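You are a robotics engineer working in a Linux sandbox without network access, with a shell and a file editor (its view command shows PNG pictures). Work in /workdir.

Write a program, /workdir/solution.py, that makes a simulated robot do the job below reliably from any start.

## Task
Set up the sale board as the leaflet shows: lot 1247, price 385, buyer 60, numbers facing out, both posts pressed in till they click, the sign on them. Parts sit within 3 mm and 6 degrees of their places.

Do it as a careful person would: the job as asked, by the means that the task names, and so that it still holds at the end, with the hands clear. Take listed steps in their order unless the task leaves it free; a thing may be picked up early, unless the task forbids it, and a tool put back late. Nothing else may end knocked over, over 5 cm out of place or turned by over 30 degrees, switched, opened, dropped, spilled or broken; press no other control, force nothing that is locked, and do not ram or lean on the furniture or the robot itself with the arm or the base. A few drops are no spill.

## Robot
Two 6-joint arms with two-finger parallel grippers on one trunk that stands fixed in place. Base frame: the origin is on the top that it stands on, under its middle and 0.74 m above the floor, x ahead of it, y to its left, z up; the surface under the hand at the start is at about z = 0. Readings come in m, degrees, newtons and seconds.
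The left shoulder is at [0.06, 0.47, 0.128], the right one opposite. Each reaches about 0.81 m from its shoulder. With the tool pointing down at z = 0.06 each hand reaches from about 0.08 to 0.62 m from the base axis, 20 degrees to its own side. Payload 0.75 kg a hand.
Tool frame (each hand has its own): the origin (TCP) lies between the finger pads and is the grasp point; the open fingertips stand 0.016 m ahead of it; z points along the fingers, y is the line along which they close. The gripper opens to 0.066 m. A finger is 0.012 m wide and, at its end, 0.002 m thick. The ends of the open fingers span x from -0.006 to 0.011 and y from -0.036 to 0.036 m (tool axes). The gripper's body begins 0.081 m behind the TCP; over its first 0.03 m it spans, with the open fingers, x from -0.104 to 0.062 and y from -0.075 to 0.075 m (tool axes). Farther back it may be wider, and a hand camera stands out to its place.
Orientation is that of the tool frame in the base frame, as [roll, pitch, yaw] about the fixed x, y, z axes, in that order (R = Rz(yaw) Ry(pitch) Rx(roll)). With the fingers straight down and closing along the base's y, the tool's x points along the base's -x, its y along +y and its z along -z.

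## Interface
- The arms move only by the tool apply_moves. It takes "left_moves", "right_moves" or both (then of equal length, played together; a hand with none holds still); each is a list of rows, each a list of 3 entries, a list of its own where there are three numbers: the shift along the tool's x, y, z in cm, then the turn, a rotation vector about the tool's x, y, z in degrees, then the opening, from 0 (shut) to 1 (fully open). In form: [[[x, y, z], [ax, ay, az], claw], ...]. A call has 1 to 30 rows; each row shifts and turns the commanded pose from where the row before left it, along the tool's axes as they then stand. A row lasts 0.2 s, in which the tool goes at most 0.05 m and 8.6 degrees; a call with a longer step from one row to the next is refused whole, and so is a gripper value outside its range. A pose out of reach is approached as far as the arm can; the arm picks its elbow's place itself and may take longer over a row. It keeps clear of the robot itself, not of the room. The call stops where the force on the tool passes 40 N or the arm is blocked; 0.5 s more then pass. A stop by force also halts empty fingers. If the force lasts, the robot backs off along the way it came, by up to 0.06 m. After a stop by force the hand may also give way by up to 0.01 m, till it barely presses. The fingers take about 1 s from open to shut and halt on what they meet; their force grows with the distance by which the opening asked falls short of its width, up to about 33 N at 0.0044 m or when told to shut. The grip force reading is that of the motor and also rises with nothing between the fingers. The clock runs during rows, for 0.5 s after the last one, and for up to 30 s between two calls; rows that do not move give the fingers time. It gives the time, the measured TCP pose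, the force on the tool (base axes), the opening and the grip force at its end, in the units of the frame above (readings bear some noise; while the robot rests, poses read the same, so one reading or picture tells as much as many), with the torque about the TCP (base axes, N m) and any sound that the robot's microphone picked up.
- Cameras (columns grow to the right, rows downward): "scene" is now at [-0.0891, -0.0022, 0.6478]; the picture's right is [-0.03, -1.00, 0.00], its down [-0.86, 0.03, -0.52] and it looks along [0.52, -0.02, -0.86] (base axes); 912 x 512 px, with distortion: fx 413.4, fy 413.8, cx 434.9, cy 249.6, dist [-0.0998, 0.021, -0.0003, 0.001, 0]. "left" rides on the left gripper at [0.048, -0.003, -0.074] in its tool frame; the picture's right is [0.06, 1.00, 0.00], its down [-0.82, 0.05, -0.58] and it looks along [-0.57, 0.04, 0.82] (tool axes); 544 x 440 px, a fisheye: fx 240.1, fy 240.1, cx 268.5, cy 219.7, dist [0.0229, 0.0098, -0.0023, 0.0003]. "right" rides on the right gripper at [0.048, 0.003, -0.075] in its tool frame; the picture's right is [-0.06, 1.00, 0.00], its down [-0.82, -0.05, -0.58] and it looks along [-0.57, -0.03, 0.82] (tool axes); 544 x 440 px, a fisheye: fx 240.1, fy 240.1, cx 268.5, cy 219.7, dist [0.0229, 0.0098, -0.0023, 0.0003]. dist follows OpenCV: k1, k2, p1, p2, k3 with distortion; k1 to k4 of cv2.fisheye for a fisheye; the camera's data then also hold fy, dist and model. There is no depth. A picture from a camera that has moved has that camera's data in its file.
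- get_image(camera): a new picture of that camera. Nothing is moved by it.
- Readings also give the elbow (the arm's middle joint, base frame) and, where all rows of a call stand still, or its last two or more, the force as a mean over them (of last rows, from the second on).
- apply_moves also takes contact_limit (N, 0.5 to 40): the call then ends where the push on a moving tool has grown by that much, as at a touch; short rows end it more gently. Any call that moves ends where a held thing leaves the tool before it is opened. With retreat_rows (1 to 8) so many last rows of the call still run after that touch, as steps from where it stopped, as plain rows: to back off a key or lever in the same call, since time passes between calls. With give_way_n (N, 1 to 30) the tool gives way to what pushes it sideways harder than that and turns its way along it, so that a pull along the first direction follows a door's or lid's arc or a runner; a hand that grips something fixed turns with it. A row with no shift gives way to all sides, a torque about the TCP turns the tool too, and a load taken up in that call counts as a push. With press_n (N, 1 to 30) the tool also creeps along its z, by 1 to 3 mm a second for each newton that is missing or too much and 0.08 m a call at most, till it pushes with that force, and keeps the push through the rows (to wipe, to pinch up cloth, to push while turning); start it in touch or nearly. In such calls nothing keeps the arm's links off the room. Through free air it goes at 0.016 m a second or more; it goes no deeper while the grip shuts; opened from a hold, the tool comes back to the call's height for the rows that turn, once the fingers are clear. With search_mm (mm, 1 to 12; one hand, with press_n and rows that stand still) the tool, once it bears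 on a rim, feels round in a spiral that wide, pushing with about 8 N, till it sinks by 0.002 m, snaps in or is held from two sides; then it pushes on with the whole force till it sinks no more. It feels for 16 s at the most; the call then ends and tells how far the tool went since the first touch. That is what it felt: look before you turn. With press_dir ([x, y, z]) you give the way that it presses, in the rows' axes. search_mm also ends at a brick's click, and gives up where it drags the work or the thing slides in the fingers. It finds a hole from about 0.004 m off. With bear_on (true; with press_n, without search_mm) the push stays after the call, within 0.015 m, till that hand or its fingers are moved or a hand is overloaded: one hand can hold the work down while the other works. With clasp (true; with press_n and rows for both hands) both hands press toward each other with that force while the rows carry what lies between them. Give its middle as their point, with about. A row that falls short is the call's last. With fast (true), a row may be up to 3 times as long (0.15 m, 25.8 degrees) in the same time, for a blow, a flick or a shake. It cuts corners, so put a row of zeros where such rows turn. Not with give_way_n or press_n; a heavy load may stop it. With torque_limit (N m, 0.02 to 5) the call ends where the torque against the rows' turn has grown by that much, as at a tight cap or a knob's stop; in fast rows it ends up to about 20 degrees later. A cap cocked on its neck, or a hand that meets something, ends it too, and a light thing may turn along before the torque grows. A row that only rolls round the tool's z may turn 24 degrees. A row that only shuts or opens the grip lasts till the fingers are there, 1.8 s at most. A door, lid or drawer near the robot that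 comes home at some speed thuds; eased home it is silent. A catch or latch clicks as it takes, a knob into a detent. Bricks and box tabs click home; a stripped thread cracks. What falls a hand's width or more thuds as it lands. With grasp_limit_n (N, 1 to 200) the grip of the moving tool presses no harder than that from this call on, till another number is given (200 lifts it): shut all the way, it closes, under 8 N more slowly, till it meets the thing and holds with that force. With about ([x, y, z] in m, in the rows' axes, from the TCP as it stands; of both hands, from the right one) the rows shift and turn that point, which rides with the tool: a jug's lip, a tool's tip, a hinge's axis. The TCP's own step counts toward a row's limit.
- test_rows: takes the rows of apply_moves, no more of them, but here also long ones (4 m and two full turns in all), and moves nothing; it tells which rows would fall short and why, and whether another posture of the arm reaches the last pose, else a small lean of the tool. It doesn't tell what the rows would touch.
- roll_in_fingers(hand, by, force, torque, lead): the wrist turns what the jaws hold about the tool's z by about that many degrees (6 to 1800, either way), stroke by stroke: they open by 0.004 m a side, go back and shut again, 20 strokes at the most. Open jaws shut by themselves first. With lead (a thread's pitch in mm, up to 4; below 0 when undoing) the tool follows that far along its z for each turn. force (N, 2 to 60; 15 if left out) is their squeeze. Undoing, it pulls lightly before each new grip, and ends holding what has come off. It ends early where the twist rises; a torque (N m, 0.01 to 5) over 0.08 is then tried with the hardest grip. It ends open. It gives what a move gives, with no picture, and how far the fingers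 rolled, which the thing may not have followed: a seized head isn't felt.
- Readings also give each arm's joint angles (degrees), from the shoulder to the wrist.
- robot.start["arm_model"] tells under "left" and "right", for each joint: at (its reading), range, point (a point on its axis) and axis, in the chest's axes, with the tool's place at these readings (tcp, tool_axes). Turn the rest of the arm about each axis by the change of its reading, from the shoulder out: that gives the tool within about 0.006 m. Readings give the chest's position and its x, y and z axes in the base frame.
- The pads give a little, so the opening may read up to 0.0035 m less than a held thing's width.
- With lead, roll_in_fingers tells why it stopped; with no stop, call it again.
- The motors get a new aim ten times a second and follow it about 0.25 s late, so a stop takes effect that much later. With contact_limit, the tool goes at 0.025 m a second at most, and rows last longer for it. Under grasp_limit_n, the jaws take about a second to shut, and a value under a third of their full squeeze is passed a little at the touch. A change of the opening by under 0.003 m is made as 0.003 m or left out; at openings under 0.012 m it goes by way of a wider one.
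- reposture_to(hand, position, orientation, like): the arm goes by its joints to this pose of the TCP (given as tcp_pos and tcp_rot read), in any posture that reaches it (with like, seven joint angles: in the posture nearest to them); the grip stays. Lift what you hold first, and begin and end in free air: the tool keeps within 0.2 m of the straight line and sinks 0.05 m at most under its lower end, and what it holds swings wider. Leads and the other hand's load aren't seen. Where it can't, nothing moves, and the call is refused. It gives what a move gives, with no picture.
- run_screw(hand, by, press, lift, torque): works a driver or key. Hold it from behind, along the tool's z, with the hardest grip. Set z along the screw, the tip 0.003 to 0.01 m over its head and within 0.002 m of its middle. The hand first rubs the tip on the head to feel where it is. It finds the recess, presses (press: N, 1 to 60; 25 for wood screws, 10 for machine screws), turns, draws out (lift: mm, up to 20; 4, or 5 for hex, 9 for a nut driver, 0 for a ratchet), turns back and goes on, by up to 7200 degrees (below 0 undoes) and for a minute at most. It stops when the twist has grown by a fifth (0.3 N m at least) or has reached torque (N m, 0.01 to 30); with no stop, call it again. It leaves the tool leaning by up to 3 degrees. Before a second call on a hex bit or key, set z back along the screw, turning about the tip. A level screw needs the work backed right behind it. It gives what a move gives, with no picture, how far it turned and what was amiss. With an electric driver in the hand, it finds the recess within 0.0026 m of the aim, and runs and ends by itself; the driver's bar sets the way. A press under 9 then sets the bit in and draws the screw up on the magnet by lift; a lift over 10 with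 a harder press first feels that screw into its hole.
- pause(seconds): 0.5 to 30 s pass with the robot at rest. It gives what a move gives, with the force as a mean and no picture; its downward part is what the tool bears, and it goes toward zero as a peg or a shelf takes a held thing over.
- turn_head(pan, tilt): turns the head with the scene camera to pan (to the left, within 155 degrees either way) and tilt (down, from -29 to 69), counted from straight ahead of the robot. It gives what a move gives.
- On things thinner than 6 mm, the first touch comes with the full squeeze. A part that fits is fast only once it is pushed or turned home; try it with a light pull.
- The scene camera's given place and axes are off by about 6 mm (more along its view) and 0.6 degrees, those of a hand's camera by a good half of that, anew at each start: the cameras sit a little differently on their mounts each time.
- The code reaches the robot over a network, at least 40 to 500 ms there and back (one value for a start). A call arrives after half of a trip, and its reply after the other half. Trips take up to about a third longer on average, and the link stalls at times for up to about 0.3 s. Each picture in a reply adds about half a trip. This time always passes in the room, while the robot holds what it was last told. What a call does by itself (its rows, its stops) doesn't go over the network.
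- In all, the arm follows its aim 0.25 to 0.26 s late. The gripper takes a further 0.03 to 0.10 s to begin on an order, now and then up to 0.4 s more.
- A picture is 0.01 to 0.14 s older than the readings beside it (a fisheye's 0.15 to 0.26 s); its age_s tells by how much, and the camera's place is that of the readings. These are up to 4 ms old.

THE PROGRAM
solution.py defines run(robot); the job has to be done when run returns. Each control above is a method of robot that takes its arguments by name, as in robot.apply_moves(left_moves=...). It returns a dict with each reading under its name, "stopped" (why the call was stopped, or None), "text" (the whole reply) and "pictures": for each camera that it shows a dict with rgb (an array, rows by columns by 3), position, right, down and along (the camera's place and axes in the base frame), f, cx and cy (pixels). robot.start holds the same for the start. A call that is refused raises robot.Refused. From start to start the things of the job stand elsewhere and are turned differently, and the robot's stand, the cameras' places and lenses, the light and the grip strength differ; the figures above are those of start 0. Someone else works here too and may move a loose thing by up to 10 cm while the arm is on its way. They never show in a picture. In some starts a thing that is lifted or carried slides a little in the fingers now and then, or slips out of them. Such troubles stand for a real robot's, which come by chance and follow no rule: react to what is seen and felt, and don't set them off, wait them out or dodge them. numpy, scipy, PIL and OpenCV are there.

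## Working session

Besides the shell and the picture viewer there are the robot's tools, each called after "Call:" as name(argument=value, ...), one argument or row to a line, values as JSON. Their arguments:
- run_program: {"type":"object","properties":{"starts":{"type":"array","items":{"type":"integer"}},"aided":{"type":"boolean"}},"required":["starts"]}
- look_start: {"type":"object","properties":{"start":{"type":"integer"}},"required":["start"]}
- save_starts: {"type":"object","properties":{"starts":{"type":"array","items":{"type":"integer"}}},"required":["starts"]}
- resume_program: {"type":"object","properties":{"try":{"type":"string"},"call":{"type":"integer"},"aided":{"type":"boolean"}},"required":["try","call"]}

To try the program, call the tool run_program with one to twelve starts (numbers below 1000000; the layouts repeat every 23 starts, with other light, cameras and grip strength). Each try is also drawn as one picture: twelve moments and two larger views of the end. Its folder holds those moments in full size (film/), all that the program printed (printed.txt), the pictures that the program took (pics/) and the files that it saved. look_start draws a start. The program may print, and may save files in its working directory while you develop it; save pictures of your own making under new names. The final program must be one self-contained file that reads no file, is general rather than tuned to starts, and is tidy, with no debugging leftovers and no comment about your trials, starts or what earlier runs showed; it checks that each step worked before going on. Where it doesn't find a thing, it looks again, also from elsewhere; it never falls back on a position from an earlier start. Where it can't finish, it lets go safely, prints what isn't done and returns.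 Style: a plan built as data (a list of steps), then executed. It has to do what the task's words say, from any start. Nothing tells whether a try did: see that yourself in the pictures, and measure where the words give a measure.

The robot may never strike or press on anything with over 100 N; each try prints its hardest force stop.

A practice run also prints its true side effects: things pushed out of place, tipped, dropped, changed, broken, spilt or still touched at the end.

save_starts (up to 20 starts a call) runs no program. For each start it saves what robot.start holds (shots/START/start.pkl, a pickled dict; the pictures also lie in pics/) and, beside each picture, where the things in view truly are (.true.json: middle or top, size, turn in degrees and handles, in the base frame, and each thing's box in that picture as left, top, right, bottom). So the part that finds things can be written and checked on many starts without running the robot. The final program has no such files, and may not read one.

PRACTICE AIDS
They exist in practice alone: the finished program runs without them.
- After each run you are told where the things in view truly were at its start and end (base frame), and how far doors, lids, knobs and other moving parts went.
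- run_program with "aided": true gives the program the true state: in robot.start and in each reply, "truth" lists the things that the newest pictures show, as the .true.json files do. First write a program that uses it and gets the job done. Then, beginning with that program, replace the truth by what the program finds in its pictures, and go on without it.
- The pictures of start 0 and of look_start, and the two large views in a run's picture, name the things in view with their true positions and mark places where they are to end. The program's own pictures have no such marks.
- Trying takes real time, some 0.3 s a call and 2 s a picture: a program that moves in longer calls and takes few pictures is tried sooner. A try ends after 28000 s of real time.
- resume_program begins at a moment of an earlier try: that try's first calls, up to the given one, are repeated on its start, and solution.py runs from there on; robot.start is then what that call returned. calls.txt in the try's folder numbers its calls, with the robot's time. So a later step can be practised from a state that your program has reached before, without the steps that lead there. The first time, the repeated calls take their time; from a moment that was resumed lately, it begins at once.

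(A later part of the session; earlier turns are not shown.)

```bash
cd /workdir && cat src/70_arms.py src/65_planner.py
```

```text
# ---------------------------------------------------------------- moving

STIFFNESS = np.array([60, 255, 225, 90, 150, 10])
FAST, BRISK, SLOW = .045, .015, .006


class Arms:
    """Moves the hands through true poses, making up for the joints' errors and for their friction."""

    def __init__(self, robot, belief):
        self.robot, self.belief, self.reply = robot, belief, robot.start
        self.orders = {hand: None for hand in HANDS}
        self.claws = {hand: 1. for hand in HANDS}
        self.trims = {hand: np.zeros((2, 6)) for hand in HANDS}
        self.rising = {hand: np.zeros(6, bool) for hand in HANDS}
        self.unsure, self.startled, self.sounds, self.grasp = set(HANDS), set(), '', 0.

    def take_in(self, reply):
        self.reply, self.sounds = reply, self.sounds + str(reply.get('heard', ''))
        self.belief.read(reply)
        held = self.belief.held
        if held and (self.belief.openings[held.parent] < self.grasp - 3.5 * MM or 'left the tool' in str(reply['stopped'])):
            self.startled.add(held.parent)
            self.belief.lose(held)
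            raise Trouble(f'the {held.name} has slipped from the fingers')

    def lag(self, hand, q, rising):
        """By how much each joint comes to rest beyond its order, after it has risen or fallen."""
        weight = weight_moments(hand, q)[1]
        usual = np.where(rising, [-.12, .04 * weight, 0, -.22, -.22, -.22], [.12, .24 * weight, .7, .22, .22, .22])
        return usual * DEG + self.trims[hand][rising.astype(int), np.arange(6)]

    def settle(self, hand):
        """In free air: makes the order known again after a call that changed it."""
        if hand in self.unsure:
            q = self.belief.angles[hand]
            T = forward(hand, q - self.lag(hand, q, np.ones(6, bool)) / 2 - self.lag(hand, q, np.zeros(6, bool)) / 2)
            self.orders[hand] = T
            with contextlib.suppress(self.robot.Refused):
                reply = self.robot.reposture_to(
                    hand=hand, position=T[:3, 3].tolist(), like=self.reply[hand + '_joint angles'],
                    orientation=Rotation.from_matrix(T[:3, :3]).as_euler('xyz', True).tolist())
                self.unsure.discard(hand)
                self.take_in(reply)

    def rows(self, hand, orders):
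        rows, T = [], self.orders[hand]
        for target in orders:
            step = untwist(inv(T) @ target)
            step = np.r_[np.round(step[:3] * 100, 2), np.round(step[3:] / DEG, 1)] + 0.
            T = T @ twist(step * np.repeat([.01, DEG], 3))
            rows.append(([step[:3].tolist(), step[3:].tolist(), self.claws[hand]], T))
        return rows

    def send(self, hand, orders, **options):
        """Plays the orders; gives the last reply. A stop or a pose out of reach ends them early."""
        rows = self.rows(hand, orders)
        for first in range(0, len(rows), 30):
            moves, reached = zip(*rows[first:first + 30])
            reply = self.robot.apply_moves(**{hand + '_moves': list(moves)}, **options)
            cut_short = reply['stopped'] or 'press_n' in options or any('out of reach' in key for key in reply)
            self.orders[hand] = tool_reading(reply, hand) if cut_short else reached[-1]
            if cut_short:
                self.unsure.add(hand)
            self.take_in(reply)
            if cut_short:
                break
        return self.reply

    def orders_for(self, hand, way, stride, push=np.zeros(3)):
        """The orders that lead through true joint angles. Where a joint turns back, its play is taken up first;
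        where it goes on by a little, it keeps the lag that it has."""
        here, order, rising = self.belief.angles[hand], inverse(hand, self.orders[hand]), self.rising[hand].copy()
        play = np.sort([self.lag(hand, here, np.full(6, up)) for up in (False, True)], 0) + [[-.5 * DEG], [.5 * DEG]]
        orders, lag = [], np.clip(here - order, *play)
        surplus = lag - self.lag(hand, here, rising)
        for q in way:
            there = q - self.belief.joint_error(hand, q - self.belief.joint_error(hand, q))
            moving = abs(there - here) > .04 * DEG
            surplus *= np.where(moving & ((there > here) != rising), 0, np.exp(-abs(there - here) / (2 * DEG)))
            rising = np.where(moving, there > here, rising)
            taken_up = np.where(moving, self.lag(hand, here, rising) + surplus, lag)
            stops = [here - lag - .8 * (taken_up - lag)] if abs(taken_up - lag).max() > .5 * DEG else []
            lag = np.where(moving, self.lag(hand, there, rising) + surplus, lag)
            strain = jacobian(hand, q)[:3].T @ push / STIFFNESS
            for stop, longest in zip(stops + [there - lag + strain], [FAST] * len(stops) + [stride]):
                probe = forward(hand, np.linspace(order, stop, 9))
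                steps = untwist(inv(probe[:-1]) @ probe[1:]) * 8
                count = np.ceil(max(norm(steps[:, :3]).max() / longest, norm(steps[:, 3:]).max() / (8 * DEG), 1))
                orders += list(forward(hand, np.linspace(order, stop, int(count) + 1)[1:]))
                order = stop
            here = there
        return orders, rising

    def follow(self, hand, way, stride, free=True, push=np.zeros(3), **options):
        """Goes through true joint angles and rests. In free air it learns how the joints lag."""
        orders, rising = self.orders_for(hand, way, stride, push)
        before = self.belief.angles[hand]
        reply = self.send(hand, orders + orders[-1:], **options)
        q, self.rising[hand] = self.belief.angles[hand], rising
        gap = norm((forward(hand, way[-1]) - self.belief.where(hand))[:3, 3])
        note('gap', round(gap / MM, 1), stride) if free and gap > .008 else 0  #dev
        if free and (reply['stopped'] or gap > .015 + stride / 3):
            self.startled.add(hand)
            raise Trouble(f'the {hand} hand was held up on its way')
        if free and hand not in self.unsure and stride < FAST:
            miss = q - inverse(hand, self.orders[hand]) - self.lag(hand, q, rising)
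            moved = np.where(rising, q - before, before - q) > .3 * DEG
            self.trims[hand][rising.astype(int), np.arange(6)] += .25 * moved * np.clip(miss, -DEG, DEG)
        return reply

    def line(self, hand, T, stride=SLOW, **options):
        """Takes the tool straight to a true pose."""
        start = self.belief.where(hand)
        step = untwist(inv(start) @ T)
        shares = np.linspace(0, 1, 2 + int(norm(step[:3]) / max(stride, .012)))[1:]
        return self.follow(hand, inverse(hand, start @ twist(np.outer(shares, step))), stride, **options)

    def miss(self, hand, T):
        """How far the fingertips, or what they hold, are from where a tool pose has them; height counts less."""
        held = self.belief.held
        points = apply(held.relative, np.vstack(held.shape.corners)) if held else FINGER_PIECES[0]
        return norm(apply(T - self.belief.where(hand), points) * (1, 1, .3)).max()

    def reach(self, hand, T, tolerance):
        """Like line, with a few nudges after it if the tool rests too far off."""
        for _ in range(4):
            self.line(hand, T, BRISK)
            if self.miss(hand, T) < tolerance:
                break

    def open_to(self, hand, opening):
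        self.claws[hand] = round(min(opening / FULL_OPENING, 1.), 3)
        return self.send(hand, [self.orders[hand]])

    def feel_in(self, hand):
        """With a held thing bearing on a rim: feels round for the hole."""
        down = -self.belief.where(hand)[2, :3]
        self.send(hand, 2 * [self.orders[hand]], press_n=7, search_mm=4, press_dir=down.round(3).tolist())

    def travel(self, hand, q, opening=None, short=0.):
        """Takes a free way to true joint angles, or till that far short of them.
        An empty hand opens or shuts to `opening` on the way."""
        self.settle(hand)
        widest = max(self.belief.openings[hand], opening or 0)
        way = Room(self.belief, hand).route(self.belief.joints(hand), q, widest)
        if way is None:
            raise Trouble(f'there is no free way for the {hand} hand')
        if opening is not None:
            self.claws[hand] = round(min(opening / FULL_OPENING, 1.), 3)
        tools = forward(hand, np.array(way))
        gaps = norm(tools[:, :3, 3] - tools[-1, :3, 3])
        if (gaps >= short).any():
            self.follow(hand, way[:1 + np.flatnonzero(gaps >= short)[-1]], FAST)

    def park(self, hand):
        if norm((self.belief.joints(hand) - PARKED[hand]) * EFFORT) > .02:
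            self.travel(hand, PARKED[hand])

    def draw_in(self, hand):
        """Parks a hand before anything is known of the table: first up and in, then round."""
        self.settle(hand)
        q = self.belief.joints(hand)
        upright = np.array([0, -5, 80, 0, 105, 0]) * DEG
        self.follow(hand, [np.r_[q[0], upright[1:]], upright, PARKED[hand]], FAST)
# ---------------------------------------------------------------- planning

BACK, LIFT = shift(z=-.047), shift(z=.038)
TAKING_ROOM, LEAVING_ROOM = 12 * MM, 9 * MM

# A grip is the tool's pose in a thing's frame, first with open jaws and then shut, for they turn a skew thing square.
Grip = namedtuple('Grip', 'open shut span width cost')
# A leg begins a way over some stops on the table to one of the goals; to press a post there are no stops at all.
Leg = namedtuple('Leg', 'hand grip stops goal cost')
Drag = namedtuple('Drag', 'hand grip path blockers cost')


def grips_on(shape, anchors, jaws, tilts):
    """The grips that leave the palm clear, of all anchors (pose, cost), jaws and tilts about their closing line.
    Jaws are: their yaw when open and when shut (degrees), the thing's width for each (mm), and a cost."""
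    solid, grips = Solids([(shape, np.eye(4))]), []
    for (anchor, extra), (yaw, square, span, width, cost), half, tilt in itertools.product(anchors, jaws, (0, 180), tilts):
        tools = anchor @ turn(2, (np.array([yaw, square]) + half) * DEG) @ turn(1, tilt * DEG) @ DOWN @ pose(-PAD)
        if solid.distance(apply(tools[1], GRIPPER[GRIPPER_SIDE == 0])).min() > 8 * MM:
            grips.append(Grip(*tools, span * MM, width * MM, cost + extra))
    return grips


def round_jaws(width):
    return [(yaw, yaw, width, width, 0) for yaw in range(0, 180, 15)]


FLAT_JAWS = [(0, 0, 18, 18, 0)]
BLOCK_JAWS = FLAT_JAWS + [(90, 90, 40, 40, 1), (66, 66, 44, 42, 3), (114, 114, 44, 42, 3)] + [
    (side * yaw, 0, span, 18, cost) for yaw, span, cost in ((15, 26, 2), (30, 33, 4)) for side in (-1, 1)]
BLOCK_GRIPS = grips_on(BLOCKS['white'], [(T @ shift(z=.035), 0) for T in TURNOVERS[::2]], BLOCK_JAWS,
                       range(-70, 71, 10))
GRIPS = dict(sign=grips_on(SIGN, [(shift(x * MM, 0, .026), (x / 40) ** 2) for x in range(-60, 61, 20)], FLAT_JAWS,
                           range(-50, 51, 10)),
             post=grips_on(POST, [(shift(z=.043), 0)], round_jaws(14), range(-50, 1, 10))
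             + grips_on(POST, [(shift(z=.043), 0)], round_jaws(14)[::6], [*range(-130, -59, 10), *range(60, 131, 10)]),
             pin=grips_on(POST, [(shift(z=.0855), 0)], round_jaws(8), range(-50, 51, 10)),
             board=grips_on(BOARD, [(shift(-.095, y * MM, (height + 19) * MM), 0) for _, _, _, height, y, _ in STEPS],
                            [(0, 0, 12, 12, 0)], range(-50, 51, 10)),
             **dict.fromkeys(DIGITS, BLOCK_GRIPS))


def stances(tools):
    """The tool at a grip, backed away from it and lifted from it."""
    return np.array([tools, tools @ BACK, LIFT @ tools])


def awkwardness(hand, tools, allowance=0.):
    """The cost of gripping at tool poses, by their lean and by the joints' leeway; infinite out of reach."""
    lean = np.arccos(np.clip(-tools[..., 2, 2], -1, 1))
    costs = (lean / (30 * DEG)) ** 2 + (tools[..., 2, 1] / .12) ** 2
    worthwhile = (costs < 9) & (norm(tools[..., :3, 3] - HAND_LENGTH * tools[..., :3, 2] - SHOULDER[hand]) < .61)
    spare = np.full(costs.shape, -np.inf)
    spare[worthwhile] = leeway(hand, inverse(hand, stances(tools[worthwhile]))).min(0)
    return np.where(spare > -allowance, costs + np.clip(1 - spare / (5 * DEG), 0, 2) ** 2, np.inf)


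def crowding(room, tools, openings):
    """The cost of what stands close to the hand at tool poses, and of mishaps there; infinite where it would touch."""
    q = inverse(room.hand, stances(tools))
    spare = room.clearance(q.reshape(-1, 6), np.tile(openings, 3), loaded=False).reshape(3, -1).min(0)
    mishaps = sum(np.exp(-(((tools - snag) / (.7, .7, .7, .04)) ** 2).sum((1, 2))) for snag in room.snags)
    return np.where(spare > .5 * MM, np.clip((8 * MM - spare) / (4 * MM), 0, 9) ** 2 + 3 * mishaps, np.inf)


def table_sites(belief, thing, rests, count, keep_clear):
    """Free places on the mat for a thing: those planned for it before, and new ones, most where both hands reach."""
    count *= len(BLOCK_GRIPS) // len(GRIPS[thing.kind])
    x, y = RANDOM.uniform(.07, .56, 12 * count), RANDOM.normal(0, RANDOM.choice([.06, .2], 12 * count))
    sites = pose(np.c_[x, y, 0 * x]) @ turn(2, RANDOM.uniform(-np.pi, np.pi, len(x))) @ RANDOM.choice(rests, len(x))
    sites, solids = np.array([*thing.stops, *sites]), Solids(belief.bodies([thing, *HANDS]) + list(keep_clear))
    for points in (thing.shape.centres, np.vstack(thing.shape.corners), thing.shape.outline[::3]):
        points = apply(sites, points)
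        on_mat = ((points > belief.mat.min(0) + .03) & (points < belief.mat.max(0) - .03))[..., :2].all((1, 2))
        sites = sites[on_mat & (solids.distance(points).min(1) > .018)] if len(sites) else sites
    return sites[:count]


class Transfer:
    """The ways to take a thing to one of its goal poses, or aside if it has none, with stops at spare sites.

    Its tables run over site, hand and grip. Site 0 is where the thing is; the last grip is the one it is held by.
    """

    def __init__(self, belief, thing, goals, spares):
        self.held = thing.parent in HANDS and (HANDS.index(thing.parent), len(GRIPS[thing.kind]))
        width = belief.openings[thing.parent] if self.held else 0
        self.grips = GRIPS[thing.kind] + [Grip(inv(thing.relative), inv(thing.relative), width, width, 0)]
        opened, shut, self.spans, _, extras = (np.array(column) for column in zip(*self.grips))
        self.sites, self.goals = np.array([belief.where(thing), *goals, *spares]), len(goals)
        self.tools = self.sites[:, None] @ opened
        self.rooms = [Room(belief, hand, [thing, other], arm_bodies(other, PARKED[other], FULL_OPENING))
                      for hand, other in (HANDS, HANDS[::-1])]
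        allowances = np.zeros(self.tools.shape[:2])
        allowances[1 + len(goals):], allowances[:, -1] = -1.5 * DEG, DEG
        self.costs = np.stack([awkwardness(hand, self.tools, allowances) + extras for hand in HANDS], 1)
        self.costs += norm(self.sites[:, :2, 3] - self.sites[0, :2, 3])[:, None, None]
        self.unchecked = np.isfinite(self.costs)
        self.becomes = np.array([abs(opened[:-1] - T).sum((1, 2)).argmin() for T in shut[:-1]] + [len(shut) - 1])
        self.barred = np.tile(np.where(self.becomes == np.arange(len(shut)), 0, np.inf), (len(self.sites), 1, 1))
        self.barred[0] = np.inf
        if thing.parent is belief.board:
            self.costs[0] += self.barred[-1]
        self.ends = np.arange(len(self.sites)) <= (len(goals) or np.inf)
        self.relay_cost = 3.5 if thing.kind in DIGITS else 7

    def cheapest(self):
        """The cost and the links (site, hand, grip) of the best way, as far as the tables know."""
        onward = np.where(self.ends, 0, np.inf)
        for _ in range(3):
            puts = self.costs + self.barred + onward[:, None, None]
            takes = self.costs + puts.min(0)[:, self.becomes]
            takes[..., -1] = np.inf
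            onward = np.where(self.ends, 0, takes.min((1, 2)) + self.relay_cost)
        hand, grip = self.held or divmod(takes[0].argmin(), len(self.grips))
        cost, links = puts[:, hand, grip].min() if self.held else takes[0, hand, grip], [(0, hand, grip)]
        while np.isfinite(cost):
            site = puts[:, hand, self.becomes[grip]].argmin()
            links.append((site, hand, self.becomes[grip]))
            if self.ends[site]:
                break
            hand, grip = divmod(takes[site].argmin(), len(self.grips))
            links.append((site, hand, grip))
        return cost, links

    def first_leg(self):
        """Checks the best way for room, with the next best grips at its sites, till one stands."""
        for _ in range(200):
            cost, links = self.cheapest()
            doubtful = [link for link in links[bool(self.held):] if self.unchecked[link]]
            if not np.isfinite(cost):
                break
            if not doubtful:
                (_, hand, grip), last = links[0], links[-1][0]
                stops = [self.sites[site] for site, _, _ in links[1::2] if site > self.goals]
                note('plan', round(cost, 1), [(int(s), HANDS[h][0], int(g), round(float(self.costs[s, h, g]), 1)) for s, h, g in links])  #dev
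                return Leg(HANDS[hand], self.grips[grip], stops, last - 1, cost)
            for site, hand, grip in doubtful:
                waiting = np.flatnonzero(self.unchecked[site, hand])
                batch = np.union1d([grip], waiting[np.argsort(self.costs[site, hand, waiting])[:8]])
                batch = batch[self.unchecked[site, hand, batch]]
                if len(batch):
                    openings = self.spans[batch] + (LEAVING_ROOM if site else TAKING_ROOM)
                    self.costs[site, hand, batch] += crowding(self.rooms[hand], self.tools[site, batch], openings)
                    self.unchecked[site, hand, batch] = False
        return None


def plan_leg(belief, thing, goals, rests, keep_clear=()):
    """The first leg of a transfer; more and more spare sites are tried while the best way is awkward."""
    best = None
    for count, good_enough in ((5, 5), (200, 14), (900, 0)):
        transfer = Transfer(belief, thing, goals, table_sites(belief, thing, rests, count, keep_clear))
        leg = transfer.first_leg()
        if leg and (best is None or leg.cost < best.cost):
            best = leg
        if best and best.cost < good_enough or goals and np.isinf(transfer.costs[1:1 + len(goals)]).all():
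            break
    return best


def plan_press(belief, post):
    """The best grip on the pin of a post that stands in its hole, or None."""
    tools, legs = belief.where(post) @ np.array([grip.open for grip in GRIPS['pin']]), []
    for hand in HANDS:
        costs = awkwardness(hand, tools)
        best = np.argsort(costs)[:min(np.isfinite(costs).sum(), 40)]
        if len(best):
            costs[best] += crowding(Room(belief, hand, [post]), tools[best], np.full(len(best), 8 * MM + TAKING_ROOM))
            legs += [Leg(hand, GRIPS['pin'][k], None, None, costs[k]) for k in best if np.isfinite(costs[k])]
    return min(legs, key=lambda leg: leg.cost, default=None)


def remoteness(boards, spots, hands):
    """How far spots on the board lie outside the easy reach of those hands, for each of the board's poses."""
    spots = apply(boards, spots)
    reach = np.min([norm(spots + .285 * UP - SHOULDER[hand]) for hand in hands], 0)
    return ((np.maximum(reach - .58, 0) ** 2 + np.maximum(.19 - spots[..., 0], 0) ** 2) / .03 ** 2).sum(-1)


def plan_drags(belief, spots, movable):
    """Pulls on the board's labels that bring spots on it within reach: the first of them for either hand, and for
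    each hand. The board trails the hand as on a pivot. Blockers are the movable things that must go first."""
    board = belief.board
    start, centre, gyration = belief.where(board), np.array([0, .026, 0]), .15
    loose = [thing for thing in belief.things if thing is not board and thing.parent is None]
    outlines = [apply(belief.where(thing), thing.shape.outline) for thing in loose] + [np.vstack(BODY.corners)]
    tolls = np.array([4 if thing in movable else np.inf for thing in loose] + [np.inf])
    opened, efforts, pulls = np.array([grip.open for grip in GRIPS['board']]), {}, []
    pivots = apply(opened, PAD)[:, 0] * (1, 1, 0)
    for hand in HANDS:
        efforts[hand] = awkwardness(hand, start @ opened)
        reached = np.isfinite(efforts[hand])
        if reached.any():
            efforts[hand][reached] += crowding(Room(belief, hand), start @ opened[reached], np.full(reached.sum(), .026))

    def gaps(T):
        return np.array([norm(np.maximum(abs(apply(inv(T), points)) - BOARD.high, 0)[:, :2]).min() for points in outlines])

    first_gaps = gaps(start)
    for pivot, heading in itertools.product(np.unique(pivots.round(4), axis=0), np.arange(0, 360, 10) * DEG):
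        path, step, blocked = [start], np.array([np.cos(heading), np.sin(heading), 0]) * .01, np.zeros(len(tolls), bool)
        worst = np.array([efforts[hand] for hand in HANDS]) + np.where(norm(pivots - pivot) < MM, 0, np.inf)
        for _ in range(24):
            lever = path[-1][:3, :3] @ (pivot - centre)
            swing = np.cross(lever, step)[2] / (gyration ** 2 + lever @ lever)
            path = path + [pose(step) @ path[-1] @ pose(pivot) @ turn(2, swing) @ pose(-pivot)]
            blocked = blocked | (gaps(path[-1]) < np.minimum(.012 + .0008 * len(path), first_gaps - MM))
            worst = np.maximum(worst, [awkwardness(hand, path[-1] @ opened) for hand in HANDS])
            cost = tolls[blocked].sum() + .15 * len(path) + worst.min()
            if np.isinf(cost):
                break
            hand, grip = divmod(worst.argmin(), len(opened))
            blockers = [thing for thing, there in zip(loose, blocked) if there]
            pulls.append(Drag(HANDS[hand], GRIPS['board'][grip], path, blockers, cost))
    ends, drags = np.array([start] + [pull.path[-1] for pull in pulls]), {}
    for hands in (HANDS, HANDS[:1], HANDS[1:]) if pulls else ():
        remote = remoteness(ends, spots, HANDS) + 5 * remoteness(ends, spots[:1], hands)
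        best = (remote[1:] + [pull.cost for pull in pulls]).argmin()
        if remote[1 + best] < remote[0] - 2:
            drags[best] = pulls[best]
    return list(drags.values())
```

```bash
cd /workdir/dev && cat n.sh ov.py ih.py tr.py | head -120; W=170 ./n.sh 022 201 . | awk -F'[][ ]' '$2>=340 && $2<=420' | cut -c1-170 | head -70
```

```text
#!/bin/bash
# n.sh RUN START [grep args]: the notes of a try
f=/workdir/runs/$(printf %03d $1)_start$2/notes.txt; shift 2
sed 's/np.float64(\([^)]*\))/\1/g; s/  */ /g' $f | cut -c1-${W:-230} | grep "${@:-.}"
"""ov.py RUN:call:row ... : before / after the fit"""
from lib import *
ims=[]
for a in sys.argv[1:]:
    run,n,row=a.split(':'); r,s=run.split('_'); run='%03d_start%s'%(int(r),s); b,v=state(run,int(n)); t=b.stock[int(row)-9]
    for o in b.things:
        if o.row<t.row and (o is not b.leaflet or v.camera=='scene'): b.follow(v,o)
    fit,H,root=b.fit(v,t.shape,lambda x:b.where(t,x),b.bodies([t]))
    ims+=[crop(v,b,t,label=a)]
    ims+=[crop(v,b,t,fit.pose,label='n%d e%.2f f%.2f u%.0f'%(fit.count,fit.edges,fit.fill,fit.u@fit.u))] if fit else [ims[-1]*0]
cv2.imwrite('/workdir/dev/v.png',tile(ims,4))
"""ih.py RUN row from to: the thing's pose relative to the hand over the looks"""
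from lib import *
r,s=sys.argv[1].split('_'); run='%03d_start%s'%(int(r),s); row,a,z=map(int,sys.argv[2:5]); first=None
for n,cam,x,hands,things in pickle.load(open(f'/workdir/runs/{run}/snaps.pkl','rb')):
    if a<=n<=z:
        for kind,rw,T,seen,parent in things:
            if rw==row:
                tilt=T[:2,2]/DEG
                if parent in HANDS:
                    R=pose(-PAD)@inv(hands[parent])@T
                    if first is None: first=R
                    print(n,cam,seen,'in hand',untwist(R@inv(first))*np.repeat([1000,1/DEG],3),'tilt',tilt)
                else: print(n,cam,seen,parent,T[:3,3]/MM,'tilt',tilt)
"""tr.py RUN name from to: truth of a thing over the calls"""
import sys,pickle
r,s=sys.argv[1].split('_'); L=pickle.load(open('/workdir/runs/%03d_start%s/log.pkl'%(int(r),s),'rb')); last=None
for n in range(int(sys.argv[3]),min(int(sys.argv[4]),len(L))):
    rep=L[n][2]
    if isinstance(rep,dict) and 'truth' in rep:
        tr=rep['truth']; tr=tr['things'] if isinstance(tr,dict) else tr
        now=[(t['centre'],t['yaw'],t['foot_top_z']) for t in tr if sys.argv[2] in t['name']]
        if now and now!=last: print(n,L[n][0],now); last=nowsed: can't read /workdir/runs/018_start201/notes.txt: No such file or directory
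```

```bash
cd /workdir/dev && W=170 ./n.sh 22 201 . | awk -F'[][ ]' '$2>=345 && $2<=410' | cut -c1-170 | head -70; OMP_NUM_THREADS=1 python ih.py 22_201 13 345 400; python tr.py 22_201 brass 345 400 | cut -c1-200
```

```text
[348 t=621.9] home 1 [ 1.67 -0.32 -1.61] 1.85
[353 t=626.9] home 2 [ 2. -0.29 0.62] 2.33
[358 t=631.8] home 3 [2.82 0.59 2.47] 3.34
[362 t=635.4] home 4 [ 1.53 0.36 -1.11] 1.64
[363 t=637.5] entered -0.3 [ 0.5 -4.3]
[365 t=638.9] miss right post 13 0.3 [(97, 0.14, 0.74, 0), (88, 0.53, 0.96, 1)]
[365 t=638.9] miss right post 13 14.999999999999998 [(88, 0.53, 0.96, 1), (95, 0.81, 1.0, 1)]
[365 t=638.9] home 0 [0.68 0.48 1.76] 7.8
[368 t=642.0] home 1 [ 1.15 0.33 -0.82] 1.44
[373 t=647.5] miss right post 13 0.3 [(98, 0.67, 1.0, 1), (99, 0.81, 0.99, 4)]
[373 t=647.5] home 2 [ 1.78 -0.21 -1.49] 2.09
[377 t=651.8] home 3 [ 2.1 0.41 -0.07] 2.29
[379 t=653.9] home 4 [1.89 0.3 0.82] 1.95
[380 t=655.7] entered -1.2 [ 0.8 -4.1]
[382 t=657.1] miss right post 13 0.3 [(98, 0.21, 0.67, 0), (72, 0.64, 0.88, 2)]
[382 t=657.1] miss right post 13 14.999999999999998 [(72, 0.64, 0.88, 2), (86, 0.77, 1.0, 1)]
[382 t=657.1] home 0 [-1.6 0.12 9.77] 3.4
[386 t=661.7] miss right post 13 0.3 [(94, 0.4, 0.98, 1), (94, 0.44, 0.98, 1)]
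[386 t=661.7] miss right post 13 14.999999999999998 [(94, 0.4, 0.98, 1), (86, 0.84, 1.0, 2)]
[386 t=661.7] home 1 [ 1.87 1.43 -7.85] 8.89
[392 t=669.2] TROUBLE the post does not show where it should
[394 t=675.8] ===== the right post
[394 t=675.8] plan 0.6 [(0, 'r', 208, 0.0), (1, 'r', 208, 0.6)]
[396 t=680.2] TROUBLE the post does not show where it should
[398 t=684.5] ===== the right post
[398 t=684.5] plan 0.6 [(0, 'r', 208, 0.0), (19, 'r', 208, 0.6)]
[402 t=691.9] TROUBLE the post does not show where it should
[404 t=696.7] ===== the right post
[404 t=696.7] plan 0.6 [(0, 'r', 208, 0.0), (6, 'r', 208, 0.6)]
[406 t=701.1] TROUBLE the post does not show where it should
[408 t=705.5] ===== the right post
[408 t=705.5] plan 1.0 [(0, 'r', 208, 0.0), (10, 'r', 208, 1.0)]
348 right True in hand [ 0. -0.  0.  0.  0.  0.] tilt [-0.13 -0.09]
353 right True in hand [-0.01  0.02 -0.   -0.04 -0.03 -0.01] tilt [0.12 0.07]
358 right True in hand [-0.02  0.01 -0.01 -0.05 -0.04 -0.01] tilt [0.2  0.11]
362 right True in hand [-0.02  0.   -0.02 -0.04 -0.07 -0.02] tilt [-0.11 -0.14]
365 right True in hand [-0.88  0.13 -1.01 -0.71 -7.04 -0.08] tilt [6.95 2.15]
368 right True in hand [-0.54  0.16 -1.28 -0.69 -7.09 -0.31] tilt [ 0.09 -0.16]
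373 right True in hand [ 0.39  0.36 -1.61 -0.84 -6.55 -0.3 ] tilt [-0.49 -0.15]
377 right True in hand [ 0.29  0.33 -1.46 -0.82 -6.48 -0.3 ] tilt [-0.04  0.07]
379 right True in hand [ 0.25  0.29 -1.39 -0.78 -6.45 -0.34] tilt [-0.15 -0.  ]
382 right True in hand [-0.26 -0.38  5.93 -0.81 -6.48 -0.31] tilt [-0.02  0.07]
386 right True in hand [ -0.78   0.1   -1.64  -0.38 -13.36  -0.27] tilt [6.87 0.87]
391 right False in hand [ -0.78   0.1   -1.64  -0.38 -13.36  -0.27] tilt [-0.08  0.08]
394 scene True in hand [ -0.66   0.07  -1.88  -0.35 -13.45  -0.26] tilt [-13.17   0.34]
396 right False in hand [ -0.69   0.06  -1.75  -0.35 -13.46  -0.26] tilt [-9.59 -9.29]
398 scene True in hand [ -0.73   0.25  -3.17  -0.33 -13.46  -0.22] tilt [-13.16   0.24]
400 right True in hand [ -0.85  -0.02  -1.78  -0.4  -13.51  -0.13] tilt [-7.73  1.99]
345 apply_moves [([0.365, -0.097, 0.146], 85.0, [0.099, 0.194]), ([0.387, 0.143, 0.121], -154.0, [0.073, 0.168])]
346 apply_moves [([0.364, -0.097, 0.148], 85.0, [0.1, 0.195]), ([0.387, 0.143, 0.121], -154.0, [0.073, 0.168])]
347 apply_moves [([0.365, -0.096, 0.15], 85.0, [0.102, 0.197]), ([0.387, 0.143, 0.121], -154.0, [0.073, 0.168])]
349 apply_moves [([0.367, -0.094, 0.15], 85.0, [0.102, 0.198]), ([0.387, 0.143, 0.121], -154.0, [0.073, 0.168])]
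350 apply_moves [([0.366, -0.096, 0.148], 85.0, [0.1, 0.195]), ([0.387, 0.143, 0.121], -154.0, [0.073, 0.168])]
351 apply_moves [([0.365, -0.098, 0.146], 85.0, [0.099, 0.194]), ([0.387, 0.143, 0.121], -154.0, [0.073, 0.168])]
352 apply_moves [([0.365, -0.096, 0.148], 85.0, [0.1, 0.195]), ([0.387, 0.143, 0.121], -154.0, [0.073, 0.168])]
354 apply_moves [([0.366, -0.096, 0.149], 85.0, [0.101, 0.196]), ([0.387, 0.143, 0.121], -154.0, [0.073, 0.168])]
355 apply_moves [([0.366, -0.097, 0.149], 85.0, [0.102, 0.197]), ([0.387, 0.143, 0.121], -154.0, [0.073, 0.168])]
356 apply_moves [([0.365, -0.097, 0.149], 85.0, [0.102, 0.197]), ([0.387, 0.143, 0.121], -154.0, [0.073, 0.168])]
357 apply_moves [([0.364, -0.097, 0.146], 85.0, [0.098, 0.193]), ([0.387, 0.143, 0.121], -154.0, [0.073, 0.168])]
359 apply_moves [([0.365, -0.096, 0.146], 85.0, [0.098, 0.193]), ([0.387, 0.143, 0.121], -154.0, [0.073, 0.168])]
360 apply_moves [([0.366, -0.097, 0.147], 85.0, [0.1, 0.195]), ([0.387, 0.143, 0.121], -154.0, [0.073, 0.168])]
361 apply_moves [([0.365, -0.097, 0.149], 85.0, [0.102, 0.197]), ([0.387, 0.143, 0.121], -154.0, [0.073, 0.168])]
363 apply_moves [([0.369, -0.097, 0.145], 86.0, [0.097, 0.193]), ([0.387, 0.143, 0.121], -154.0, [0.073, 0.168])]
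364 apply_moves [([0.365, -0.097, 0.145], 86.0, [0.097, 0.194]), ([0.387, 0.143, 0.121], -154.0, [0.073, 0.168])]
366 apply_moves [([0.364, -0.095, 0.148], 86.0, [0.1, 0.195]), ([0.387, 0.143, 0.121], -154.0, [0.073, 0.168])]
367 apply_moves [([0.365, -0.096, 0.148], 86.0, [0.101, 0.196]), ([0.387, 0.143, 0.121], -154.0, [0.073, 0.168])]
368 get_image [([0.365, -0.097, 0.148], 86.0, [0.101, 0.196]), ([0.387, 0.143, 0.121], -154.0, [0.073, 0.168])]
369 apply_moves [([0.366, -0.096, 0.148], 86.0, [0.1, 0.196]), ([0.387, 0.143, 0.121], -154.0, [0.073, 0.168])]
370 apply_moves [([0.366, -0.097, 0.147], 86.0, [0.099, 0.194]), ([0.387, 0.143, 0.121], -154.0, [0.073, 0.168])]
371 apply_moves [([0.364, -0.095, 0.148], 86.0, [0.101, 0.196]), ([0.387, 0.143, 0.121], -154.0, [0.073, 0.168])]
372 apply_moves [([0.364, -0.096, 0.149], 86.0, [0.101, 0.196]), ([0.387, 0.143, 0.121], -154.0, [0.073, 0.168])]
374 apply_moves [([0.364, -0.096, 0.148], 86.0, [0.101, 0.196]), ([0.387, 0.143, 0.121], -154.0, [0.073, 0.168])]
375 apply_moves [([0.364, -0.096, 0.146], 86.0, [0.098, 0.193]), ([0.387, 0.143, 0.121], -154.0, [0.073, 0.168])]
376 apply_moves [([0.363, -0.097, 0.147], 86.0, [0.1, 0.195]), ([0.387, 0.143, 0.121], -154.0, [0.073, 0.168])]
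378 apply_moves [([0.364, -0.097, 0.146], 86.0, [0.099, 0.194]), ([0.387, 0.143, 0.121], -154.0, [0.073, 0.168])]
380 apply_moves [([0.369, -0.096, 0.145], 86.0, [0.097, 0.193]), ([0.387, 0.143, 0.121], -154.0, [0.073, 0.168])]
381 apply_moves [([0.366, -0.097, 0.145], 85.0, [0.097, 0.193]), ([0.387, 0.143, 0.121], -154.0, [0.073, 0.168])]
383 apply_moves [([0.362, -0.097, 0.155], 86.0, [0.107, 0.203]), ([0.387, 0.143, 0.121], -154.0, [0.073, 0.168])]
384 apply_moves [([0.362, -0.098, 0.155], 85.0, [0.106, 0.203]), ([0.387, 0.143, 0.121], -154.0, [0.073, 0.168])]
385 apply_moves [([0.363, -0.098, 0.155], 85.0, [0.107, 0.203]), ([0.387, 0.143, 0.121], -154.0, [0.073, 0.168])]
387 apply_moves [([0.363, -0.097, 0.149], 86.0, [0.101, 0.196]), ([0.387, 0.143, 0.121], -154.0, [0.073, 0.168])]
388 apply_moves [([0.363, -0.097, 0.149], 85.0, [0.101, 0.196]), ([0.387, 0.143, 0.121], -154.0, [0.073, 0.168])]
389 apply_moves [([0.365, -0.096, 0.148], 85.0, [0.1, 0.195]), ([0.387, 0.143, 0.121], -154.0, [0.073, 0.168])]
390 apply_moves [([0.364, -0.097, 0.147], 86.0, [0.1, 0.195]), ([0.387, 0.143, 0.121], -154.0, [0.073, 0.168])]
392 apply_moves [([0.363, -0.098, 0.183], 86.0, [0.136, 0.231]), ([0.387, 0.143, 0.121], -154.0, [0.073, 0.168])]
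393 apply_moves [([0.245, -0.474, 0.3], -104.0, [0.252, 0.349]), ([0.387, 0.143, 0.121], -154.0, [0.073, 0.168])]
395 apply_moves [([0.36, -0.139, 0.28], -94.0, [0.231, 0.328]), ([0.387, 0.143, 0.121], -154.0, [0.073, 0.168])]
397 apply_moves [([0.246, -0.473, 0.302], -105.0, [0.253, 0.35]), ([0.387, 0.143, 0.121], -154.0, [0.073, 0.168])]
399 apply_moves [([0.385, -0.23, 0.221], -160.0, [0.172, 0.269]), ([0.387, 0.143, 0.121], -154.0, [0.073, 0.168])]
```

```bash
cd /workdir/dev && cat t_jo.py; OMP_NUM_THREADS=1 python t_jo.py 22_201 right 343 382 | cut -c1-200
```

```text
from lib import *
run,hand,a,z=sys.argv[1],sys.argv[2],int(sys.argv[3]),int(sys.argv[4])
r,s=run.split('_'); L=rp.loadlog('%03d_start%s'%(int(r),s))
T=None; qp=None
for n,(name,kw,rep) in enumerate(L[:z+1]):
    if not isinstance(rep,dict): continue
    if name=='reposture_to' and kw['hand']==hand: T=pose(kw['position'],Rotation.from_euler('xyz',kw['orientation'],True).as_matrix())
    if name=='apply_moves' and hand+'_moves' in kw:
        qs=[inverse(hand,T)]
        for p,w,c in kw[hand+'_moves']: T=T@twist(np.r_[np.array(p)/100,np.array(w)*DEG]); qs.append(inverse(hand,T))
        if rep['stopped'] or 'press_n' in kw: T=tool_reading(rep,hand)
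        q=inverse(hand,tool_reading(rep,hand))
        if n>=a: print(n,len(qs)-1,'dorder',(qs[-1]-qs[0])/DEG,'dq',(q-qp)/DEG,'lag',(q-inverse(hand,T))/DEG, q/DEG if n==a else '')
        qp=q
344 3 dorder [-0.15  0.35  2.33 -0.2  -2.13 -0.42] dq [-0.01  0.48  1.36 -0.03 -1.86 -0.52] lag [ 0.1   0.43 -0.    0.21  0.27  0.25] 
345 3 dorder [ 0.   -1.78 -0.03 -0.07  0.45  0.31] dq [ 0.01 -0.11  0.19 -0.16  0.05  0.01] lag [ 0.11  2.1   0.21  0.12 -0.13 -0.04] 
346 2 dorder [ 0.04 -0.13 -0.62  0.35  0.08  0.1 ] dq [ 0.01 -0.11 -0.11  0.21  0.32  0.08] lag [ 0.08  2.12  0.73 -0.03  0.11 -0.06] 
347 2 dorder [-0.   -0.   -0.09 -0.02 -0.41 -0.01] dq [-0.01 -0.09 -0.21 -0.02 -0.2   0.  ] lag [ 0.07  2.03  0.61 -0.03  0.31 -0.05] 
349 3 dorder [-0.13  1.66 -0.03 -0.09 -0.15 -0.25] dq [-0.03 -0.02 -0.08 -0.07 -0.62  0.  ] lag [ 0.17  0.34  0.57 -0.01 -0.15  0.2 ] 
350 3 dorder [ 0.01  0.11  0.69  0.3   0.37 -0.05] dq [-0.05  0.12  0.22  0.14  0.32 -0.07] lag [ 0.1   0.36  0.09 -0.17 -0.21  0.18] 
351 2 dorder [ 0.21 -0.   -0.04 -0.08  0.25  0.01] dq [-0.05  0.09  0.18  0.06  0.44 -0.17] lag [-0.16  0.45  0.3  -0.02 -0.02 -0.01] 
352 3 dorder [ 0.1  -1.72 -0.48 -0.13 -0.52  0.2 ] dq [ 0.14 -0.03 -0.17 -0.03 -0.15  0.05] lag [-0.12  2.14  0.6   0.08  0.35 -0.16] 
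354 2 dorder [-0.25  0.01 -0.13 -0.19 -0.12  0.05] dq [-0.1  -0.08 -0.13  0.05 -0.21  0.11] lag [ 0.03  2.05  0.61  0.32  0.27 -0.09] 
355 3 dorder [ 0.15 -0.    0.67 -0.12  0.47 -0.02] dq [ 0.02  0.02 -0.13 -0.33  0.5   0.  ] lag [-0.1   2.07 -0.19  0.11  0.3  -0.07] 
356 2 dorder [ 0.04 -0.06  0.29  0.58 -0.31 -0.04] dq [-0.01 -0.2   0.35  0.3  -0.26 -0.01] lag [-0.16  1.93 -0.14 -0.17  0.35 -0.04] 
357 3 dorder [ 0.05  1.68 -0.08 -0.16 -0.05  0.02] dq [ 0.07 -0.    0.68 -0.02 -0.54 -0.01] lag [-0.14  0.25  0.63 -0.03 -0.14 -0.07] 
359 2 dorder [-0.24  0.19 -0.74 -0.26  0.23 -0.17] dq [-0.    0.42 -0.67 -0.02  0.38 -0.02] lag [0.1  0.48 0.71 0.22 0.02 0.08] 
360 3 dorder [-0.03 -1.79 -0.06 -0.02  0.07  0.08] dq [-0.05 -0.3   0.2  -0.25 -0.21 -0.02] lag [ 0.08  1.96  0.97 -0.01 -0.27 -0.02] 
361 2 dorder [ 0.02  0.03 -0.24  0.42  0.25  0.01] dq [ 0.04 -0.15 -0.13  0.09  0.08  0.03] lag [ 0.1   1.78  1.09 -0.34 -0.45 -0.  ] 
363 6 dorder [-0.05  1.7   2.71 -0.21 -2.44 -0.05] dq [-0.3  -0.45  1.61 -0.1  -2.24  0.01] lag [-0.15 -0.37 -0.02 -0.23 -0.24  0.06] 
364 4 dorder [ 0.28  0.02 -2.28  0.17  2.15  0.07] dq [ 0.25  0.76 -1.37  0.26  2.2   0.03] lag [-0.17  0.38  0.9  -0.13 -0.19  0.02] 
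366 3 dorder [ 1.77 -6.22  8.11 -4.43 -8.92  2.47] dq [ 1.99 -4.32  6.83 -4.2  -8.13  2.34] lag [ 0.04  2.28 -0.38  0.1   0.6  -0.11] 
367 2 dorder [-0.19 -0.31  0.42 -0.19 -0.36  0.15] dq [-0.21 -0.42  0.55  0.02 -0.42  0.02] lag [ 0.02  2.16 -0.25  0.3   0.54 -0.24] 
369 3 dorder [ 0.23  1.78 -0.85 -0.31  0.01  0.39] dq [ 0.02 -0.04  0.12 -0.13 -0.48  0.37] lag [-0.19  0.35  0.72  0.47  0.06 -0.27] 
370 2 dorder [ 0.13  0.03  0.04 -0.03  0.37  0.04] dq [ 0.1   0.14  0.06 -0.32  0.22  0.16] lag [-0.22  0.46  0.74  0.19 -0.09 -0.14] 
371 3 dorder [ 0.03 -1.66 -0.07  0.69  0.2  -0.39] dq [ 0.01  0.02 -0.4   0.59  0.39 -0.35] lag [-0.23  2.14  0.41  0.09  0.09 -0.1 ] 
372 2 dorder [ 0.03 -0.11  0.8  -0.25 -0.35  0.25] dq [ 0.08 -0.31  0.47 -0.14 -0.31  0.03] lag [-0.18  1.93  0.08  0.2   0.13 -0.31] 
374 3 dorder [-0.48  1.86 -0.85  0.64  0.53 -0.45] dq [-0.24  0.    0.    0.43  0.01 -0.21] lag [ 0.06  0.07  0.93 -0.   -0.39 -0.08] 
375 2 dorder [ 0.17  0.27 -0.23 -0.25  0.32  0.21] dq [ 0.1   0.7  -0.61 -0.19  0.6   0.01] lag [-0.02  0.5   0.56  0.05 -0.11 -0.28] 
376 3 dorder [-0.04 -1.88  0.87  0.04 -0.49  0.14] dq [ 0.   -0.45  0.42  0.   -0.21  0.41] lag [ 0.02  1.93  0.11  0.02  0.17 -0.02] 
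378 3 dorder [-0.13  1.62 -0.71 -0.06 -0.08 -0.31] dq [ 0.02  0.05  0.08 -0.07 -0.2   0.05] lag [0.16 0.36 0.9  0.   0.04 0.35] 
380 4 dorder [-0.18  0.51  2.21  0.04 -1.72 -0.17] dq [-0.41 -0.03  0.47 -0.07 -1.36 -0.51] lag [-0.07 -0.18 -0.85 -0.1   0.4   0.01] 
381 4 dorder [ 0.38 -0.16 -2.19  0.18  2.25  0.39] dq [ 0.14  0.31 -0.63  0.13  1.45  0.43] lag [-0.32  0.3   0.71 -0.15 -0.39  0.05] 
```

```bash
cd /workdir/dev && cat t_en.py; OMP_NUM_THREADS=1 python t_en.py 022 | tail -30; OMP_NUM_THREADS=1 python t_en.py 021 | tail -30
```

```text
import re,glob,sys,numpy as np
rows=[]
for f in sorted(glob.glob(f'/workdir/runs/{sys.argv[1]}_start*/notes.txt')):
    step=None;last=None;nh=0
    for l in open(f):
        if '=====' in l: step=l.split('=====')[1].strip()
        m=re.search(r'home (\d) \[(.*)\] ([\d.]+)',l)
        if m: last=(int(m[1]),[float(x) for x in m[2].split()],float(m[3]))
        m=re.search(r'\[(\d+) .*entered (-?[\d.]+) \[(.*)\]',l)
        if m: rows.append((f.split('/')[-2],int(m[1]),'post' if 'post' in step else 'sign' if 'sign' in step else 'block',float(m[2]),[float(x) for x in m[3].split()],last))
for k in ('block','post','sign'):
    R=[r for r in rows if r[2]==k]; ok=[r for r in R if r[3]>3.5]
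    print(k,len(R),'ok',len(ok),'ok offs rms',np.sqrt((np.array([r[4] for r in ok])**2).mean(0)).round(2),'homes',np.bincount([r[5][0] for r in R]))
    for r in R:
        if r[3]<=3.5: print('   ',r[0][4:],r[1],r[3],r[4],r[5])
    start211 233 1.0 [0.1, 0.7] (2, [-0.99, 0.18, 0.86], 1.07)
    start211 236 1.0 [-1.5, -0.4] (0, [-0.61, -0.21, 1.85], 0.93)
    start211 254 -0.0 [-1.0, 0.9] (3, [-0.74, -0.29, -0.99], 1.13)
    start211 263 2.9 [0.3, 0.1] (2, [-0.62, -0.29, 0.85], 0.86)
    start211 279 2.0 [-0.6, 1.2] (1, [-0.29, 0.56, 0.15], 0.68)
    start211 282 -0.3 [-1.5, -2.1] (0, [-0.19, 0.39, 1.28], 0.67)
    start211 315 3.0 [-0.7, -0.3] (2, [-0.52, 0.3, -1.18], 0.73)
    start211 318 0.7 [1.4, -0.5] (0, [-0.35, 0.03, 1.63], 0.77)
    start211 332 0.7 [0.9, -1.0] (3, [1.01, 1.03, 1.15], 1.51)
    start212 135 2.0 [-0.5, -0.0] (1, [-0.39, 0.16, -0.85], 0.56)
    start212 158 0.7 [-0.4, 3.2] (1, [-0.2, 0.73, 1.16], 0.93)
    start212 199 2.5 [0.6, -0.9] (1, [0.0, 0.19, -0.03], 0.47)
    start212 264 2.2 [-0.3, 1.5] (2, [-0.59, -0.44, -0.05], 0.77)
    start212 267 2.8 [-0.4, 1.5] (0, [-0.37, -0.1, -0.4], 0.53)
    start212 281 2.8 [-0.3, 0.5] (3, [-1.12, -0.66, -0.65], 1.49)
post 36 ok 24 ok offs rms [0.56 0.62] homes [ 0  7  5 19  5]
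    start201 297 1.9 [-1.3, -1.4] (3, [0.02, -1.21, -0.89], 1.31)
    start201 363 -0.3 [0.5, -4.3] (4, [1.53, 0.36, -1.11], 1.64)
    start201 380 -1.2 [0.8, -4.1] (4, [1.89, 0.3, 0.82], 1.95)
    start205 309 2.8 [-0.5, -0.3] (2, [0.29, 0.34, 0.96], 0.65)
    start205 392 0.8 [-0.6, -0.2] (3, [-0.34, -0.19, -0.07], 0.43)
    start205 403 0.7 [-0.5, -0.1] (2, [-0.38, -0.31, -0.41], 0.55)
    start206 313 -0.2 [-1.1, -1.2] (3, [-0.02, -0.97, -1.83], 1.39)
    start206 329 0.7 [-0.2, 0.6] (3, [-1.05, -0.42, 0.95], 1.27)
    start206 364 0.4 [-3.1, -0.7] (3, [-0.99, -0.5, -0.43], 1.33)
    start207 376 0.3 [-0.6, -0.8] (3, [-1.1, -0.35, -2.21], 1.48)
    start208 270 1.1 [0.0, 0.4] (1, [-0.54, -0.19, -0.23], 0.66)
    start214 349 0.2 [1.2, -0.1] (1, [-0.02, -0.59, -0.46], 0.73)
sign 13 ok 12 ok offs rms [0.52 0.76] homes [0 9 3 1]
    start212 609 0.5 [1.2, -1.9] (2, [-0.04, 0.52, -0.04], 0.63)
    start5 81 3.5 [1.0, 0.3] (1, [0.07, 0.42, -0.75], 0.61)
    start9 247 1.8 [1.6, 0.3] (4, [1.56, -0.52, 0.63], 1.89)
    start9 342 2.4 [-1.8, -0.9] (1, [-0.11, -0.92, 0.17], 0.96)
    start9 345 3.3 [-1.4, -0.7] (0, [0.44, -0.67, 0.89], 1.02)
post 34 ok 24 ok offs rms [0.63 0.59] homes [ 0 10  6 13  4  1]
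    start125 350 0.5 [2.7, -0.2] (3, [-0.51, 0.59, 1.45], 0.92)
    start125 367 1.3 [0.9, 0.7] (3, [-0.13, -0.89, 2.05], 1.12)
    start133 316 1.5 [0.6, -0.5] (3, [-0.22, 0.21, 0.02], 0.39)
    start133 322 1.3 [0.1, -0.6] (1, [-0.21, -0.52, 1.03], 0.72)
    start14 345 1.8 [0.4, 0.6] (1, [-0.33, -0.25, -0.44], 0.5)
    start148 458 1.0 [1.2, -1.7] (3, [-0.8, 0.36, 3.15], 1.32)
    start5 314 1.6 [-1.0, 2.7] (3, [-0.66, -0.18, -0.44], 0.75)
    start5 395 1.8 [-0.0, 1.9] (2, [0.39, 0.2, -0.27], 0.49)
    start9 435 1.4 [1.6, -0.8] (3, [-0.86, -0.66, 1.23], 1.24)
    start9 461 1.0 [-0.4, 0.1] (5, [1.15, -0.89, 1.17], 1.65)
sign 25 ok 11 ok offs rms [0.58 0.51] homes [ 6 11  6  1  1]
    start19 385 -0.9 [-1.3, 0.1] (1, [-1.22, 0.71, -0.07], 1.45)
    start19 388 -0.4 [0.2, -0.9] (0, [0.07, -0.27, 1.74], 0.93)
    start5 464 -1.5 [-0.2, 0.9] (2, [-0.27, -0.2, -0.39], 0.66)
    start5 467 -1.1 [0.4, 0.1] (0, [0.62, -0.61, 0.69], 1.01)
    start5 470 -1.3 [0.5, -0.6] (0, [0.47, -0.28, 0.6], 0.83)
    start5 473 -1.1 [-0.6, 0.3] (0, [0.87, -0.65, 0.5], 1.29)
    start5 488 -1.1 [-0.3, 0.6] (1, [-0.05, -0.72, 0.43], 0.88)
    start5 498 -0.7 [0.0, 0.6] (2, [0.57, -1.19, -0.42], 1.51)
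    start5 512 -0.9 [0.1, 0.2] (3, [0.05, -0.8, 0.31], 0.94)
    start5 518 -1.0 [0.2, 1.1] (1, [0.01, -0.66, 0.63], 0.95)
    start5 539 -0.7 [-0.2, 0.3] (2, [0.22, -0.28, 2.84], 1.16)
    start5 545 -0.8 [-0.7, 0.4] (1, [0.28, -0.71, -1.4], 1.21)
    start5 556 -0.9 [0.7, -1.2] (2, [0.24, -1.43, 0.85], 1.62)
    start5 559 -0.7 [0.3, -0.1] (0, [0.24, -0.76, -0.99], 1.08)
```

```bash
cd /workdir/dev && W=190 ./n.sh 22 212 . | awk -F'[][ ]' '$2>=262 && $2<=360' | cut -c1-190 | head -70; python tr.py 22_212 "blue" 262 300 | cut -c1-200
```

```text
[263 t=473.9] home 2 [-0.59 -0.44 -0.05] 0.77
[264 t=476.4] entered 2.2 [-0.3 1.5]
[266 t=477.9] home 0 [-0.37 -0.1 -0.4 ] 0.53
[267 t=480.4] entered 2.8 [-0.4 1.5]
[269 t=481.8] miss left blue 24 14.999999999999998 [(109, 0.59, 0.89, 0), (102, 0.74, 0.95, 0)]
[269 t=481.8] home 0 [ 0.78 -1.45 1.29] 2.18
[274 t=487.4] home 1 [-0.62 -0.85 0.42] 1.32
[277 t=490.5] home 2 [-0.51 -1.55 -0.28] 1.67
[280 t=493.8] home 3 [-1.12 -0.66 -0.65] 1.49
[281 t=496.6] entered 2.8 [-0.3 0.5]
[283 t=513.4] miss left blue 24 0.3 [(94, 0.37, 0.95, 0), (95, 0.58, 0.97, 0)]
[283 t=513.4] felt 4.5 : [-0.0008, 0.0016, -0.0027]
[284 t=515.7] lowered to 4.5 3 [ 0. -7. 15.]
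[285 t=516.9] lowered to 1.4 9 [ 1. -10. 25.]
[288 t=520.0] miss left board 9 0.15 [(182, 0.47, 0.75, 10), (184, 0.45, 0.78, 0)]
[288 t=520.0] miss left blue 24 3.0 [(64, 0.0, 0.84, 0), (48, 0.45, 0.98, 16)]
[288 t=520.0] miss left blue 24 20.0 [(64, 0.0, 0.84, 0), (61, 0.0, 0.86, 0)]
[288 t=520.0] miss left blue 24 9.0 [(64, 0.0, 0.84, 0), (49, 0.5, 0.99, 5)]
[288 t=520.0] lost blue 24
[288 t=520.0] TROUBLE the blue block does not show where it should
[299 t=551.4] ===== the 0 of the buyer
[300 t=555.9] plan 3.4 [(0, 'l', 23, 0.9), (1, 'l', 23, 2.5)]
[302 t=561.0] miss left blue 24 3.0 [(60, 0.02, 0.72, 2), (60, 0.43, 0.8, 4)]
[302 t=561.0] miss left blue 24 20.0 [(60, 0.02, 0.72, 2), (61, 0.2, 0.74, 1)]
[302 t=561.0] miss left blue 24 9.0 [(60, 0.02, 0.72, 2), (60, 0.42, 0.77, 2)]
[302 t=561.0] lost blue 24
[302 t=561.0] TROUBLE the blue block does not show where it should
[321 t=621.5] miss right board 9 0.15 [(46, 0.63, 0.68, 1), (44, 0.87, 0.68, 1)]
[341 t=689.3] found left blue 24 [0.3 0.1 0. ] [0. 0. 1.] 0.53 0.5
[343 t=694.2] miss left blue 24 0.15 [(52, 0.1, 0.3, 0), (58, 0.12, 0.33, 0)]
[343 t=694.2] lost blue 24
[351 t=717.6] ===== the 0 of the buyer
[352 t=722.2] plan 8.4 [(0, 'l', 23, 4.7), (1, 'l', 23, 3.7)]
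[352 t=722.2] plan 8.4 [(0, 'l', 23, 4.7), (1, 'l', 23, 3.7)]
[354 t=727.4] miss left blue 24 3.0 [(59, 0.23, 0.62, 2), (59, 0.39, 0.84, 3)]
[354 t=727.4] miss left blue 24 20.0 [(59, 0.23, 0.62, 2), (61, 0.27, 0.8, 1)]
[354 t=727.4] miss left blue 24 9.0 [(59, 0.23, 0.62, 2), (60, 0.42, 0.83, 0)]
[354 t=727.4] lost blue 24
[354 t=727.4] TROUBLE the blue block does not show where it should
[358 t=737.5] ===== the 0 of the buyer
[359 t=741.7] plan 8.1 [(0, 'l', 7, 4.0), (1, 'l', 7, 4.1)]
[359 t=741.7] plan 8.1 [(0, 'l', 7, 4.0), (1, 'l', 7, 4.1)]
```

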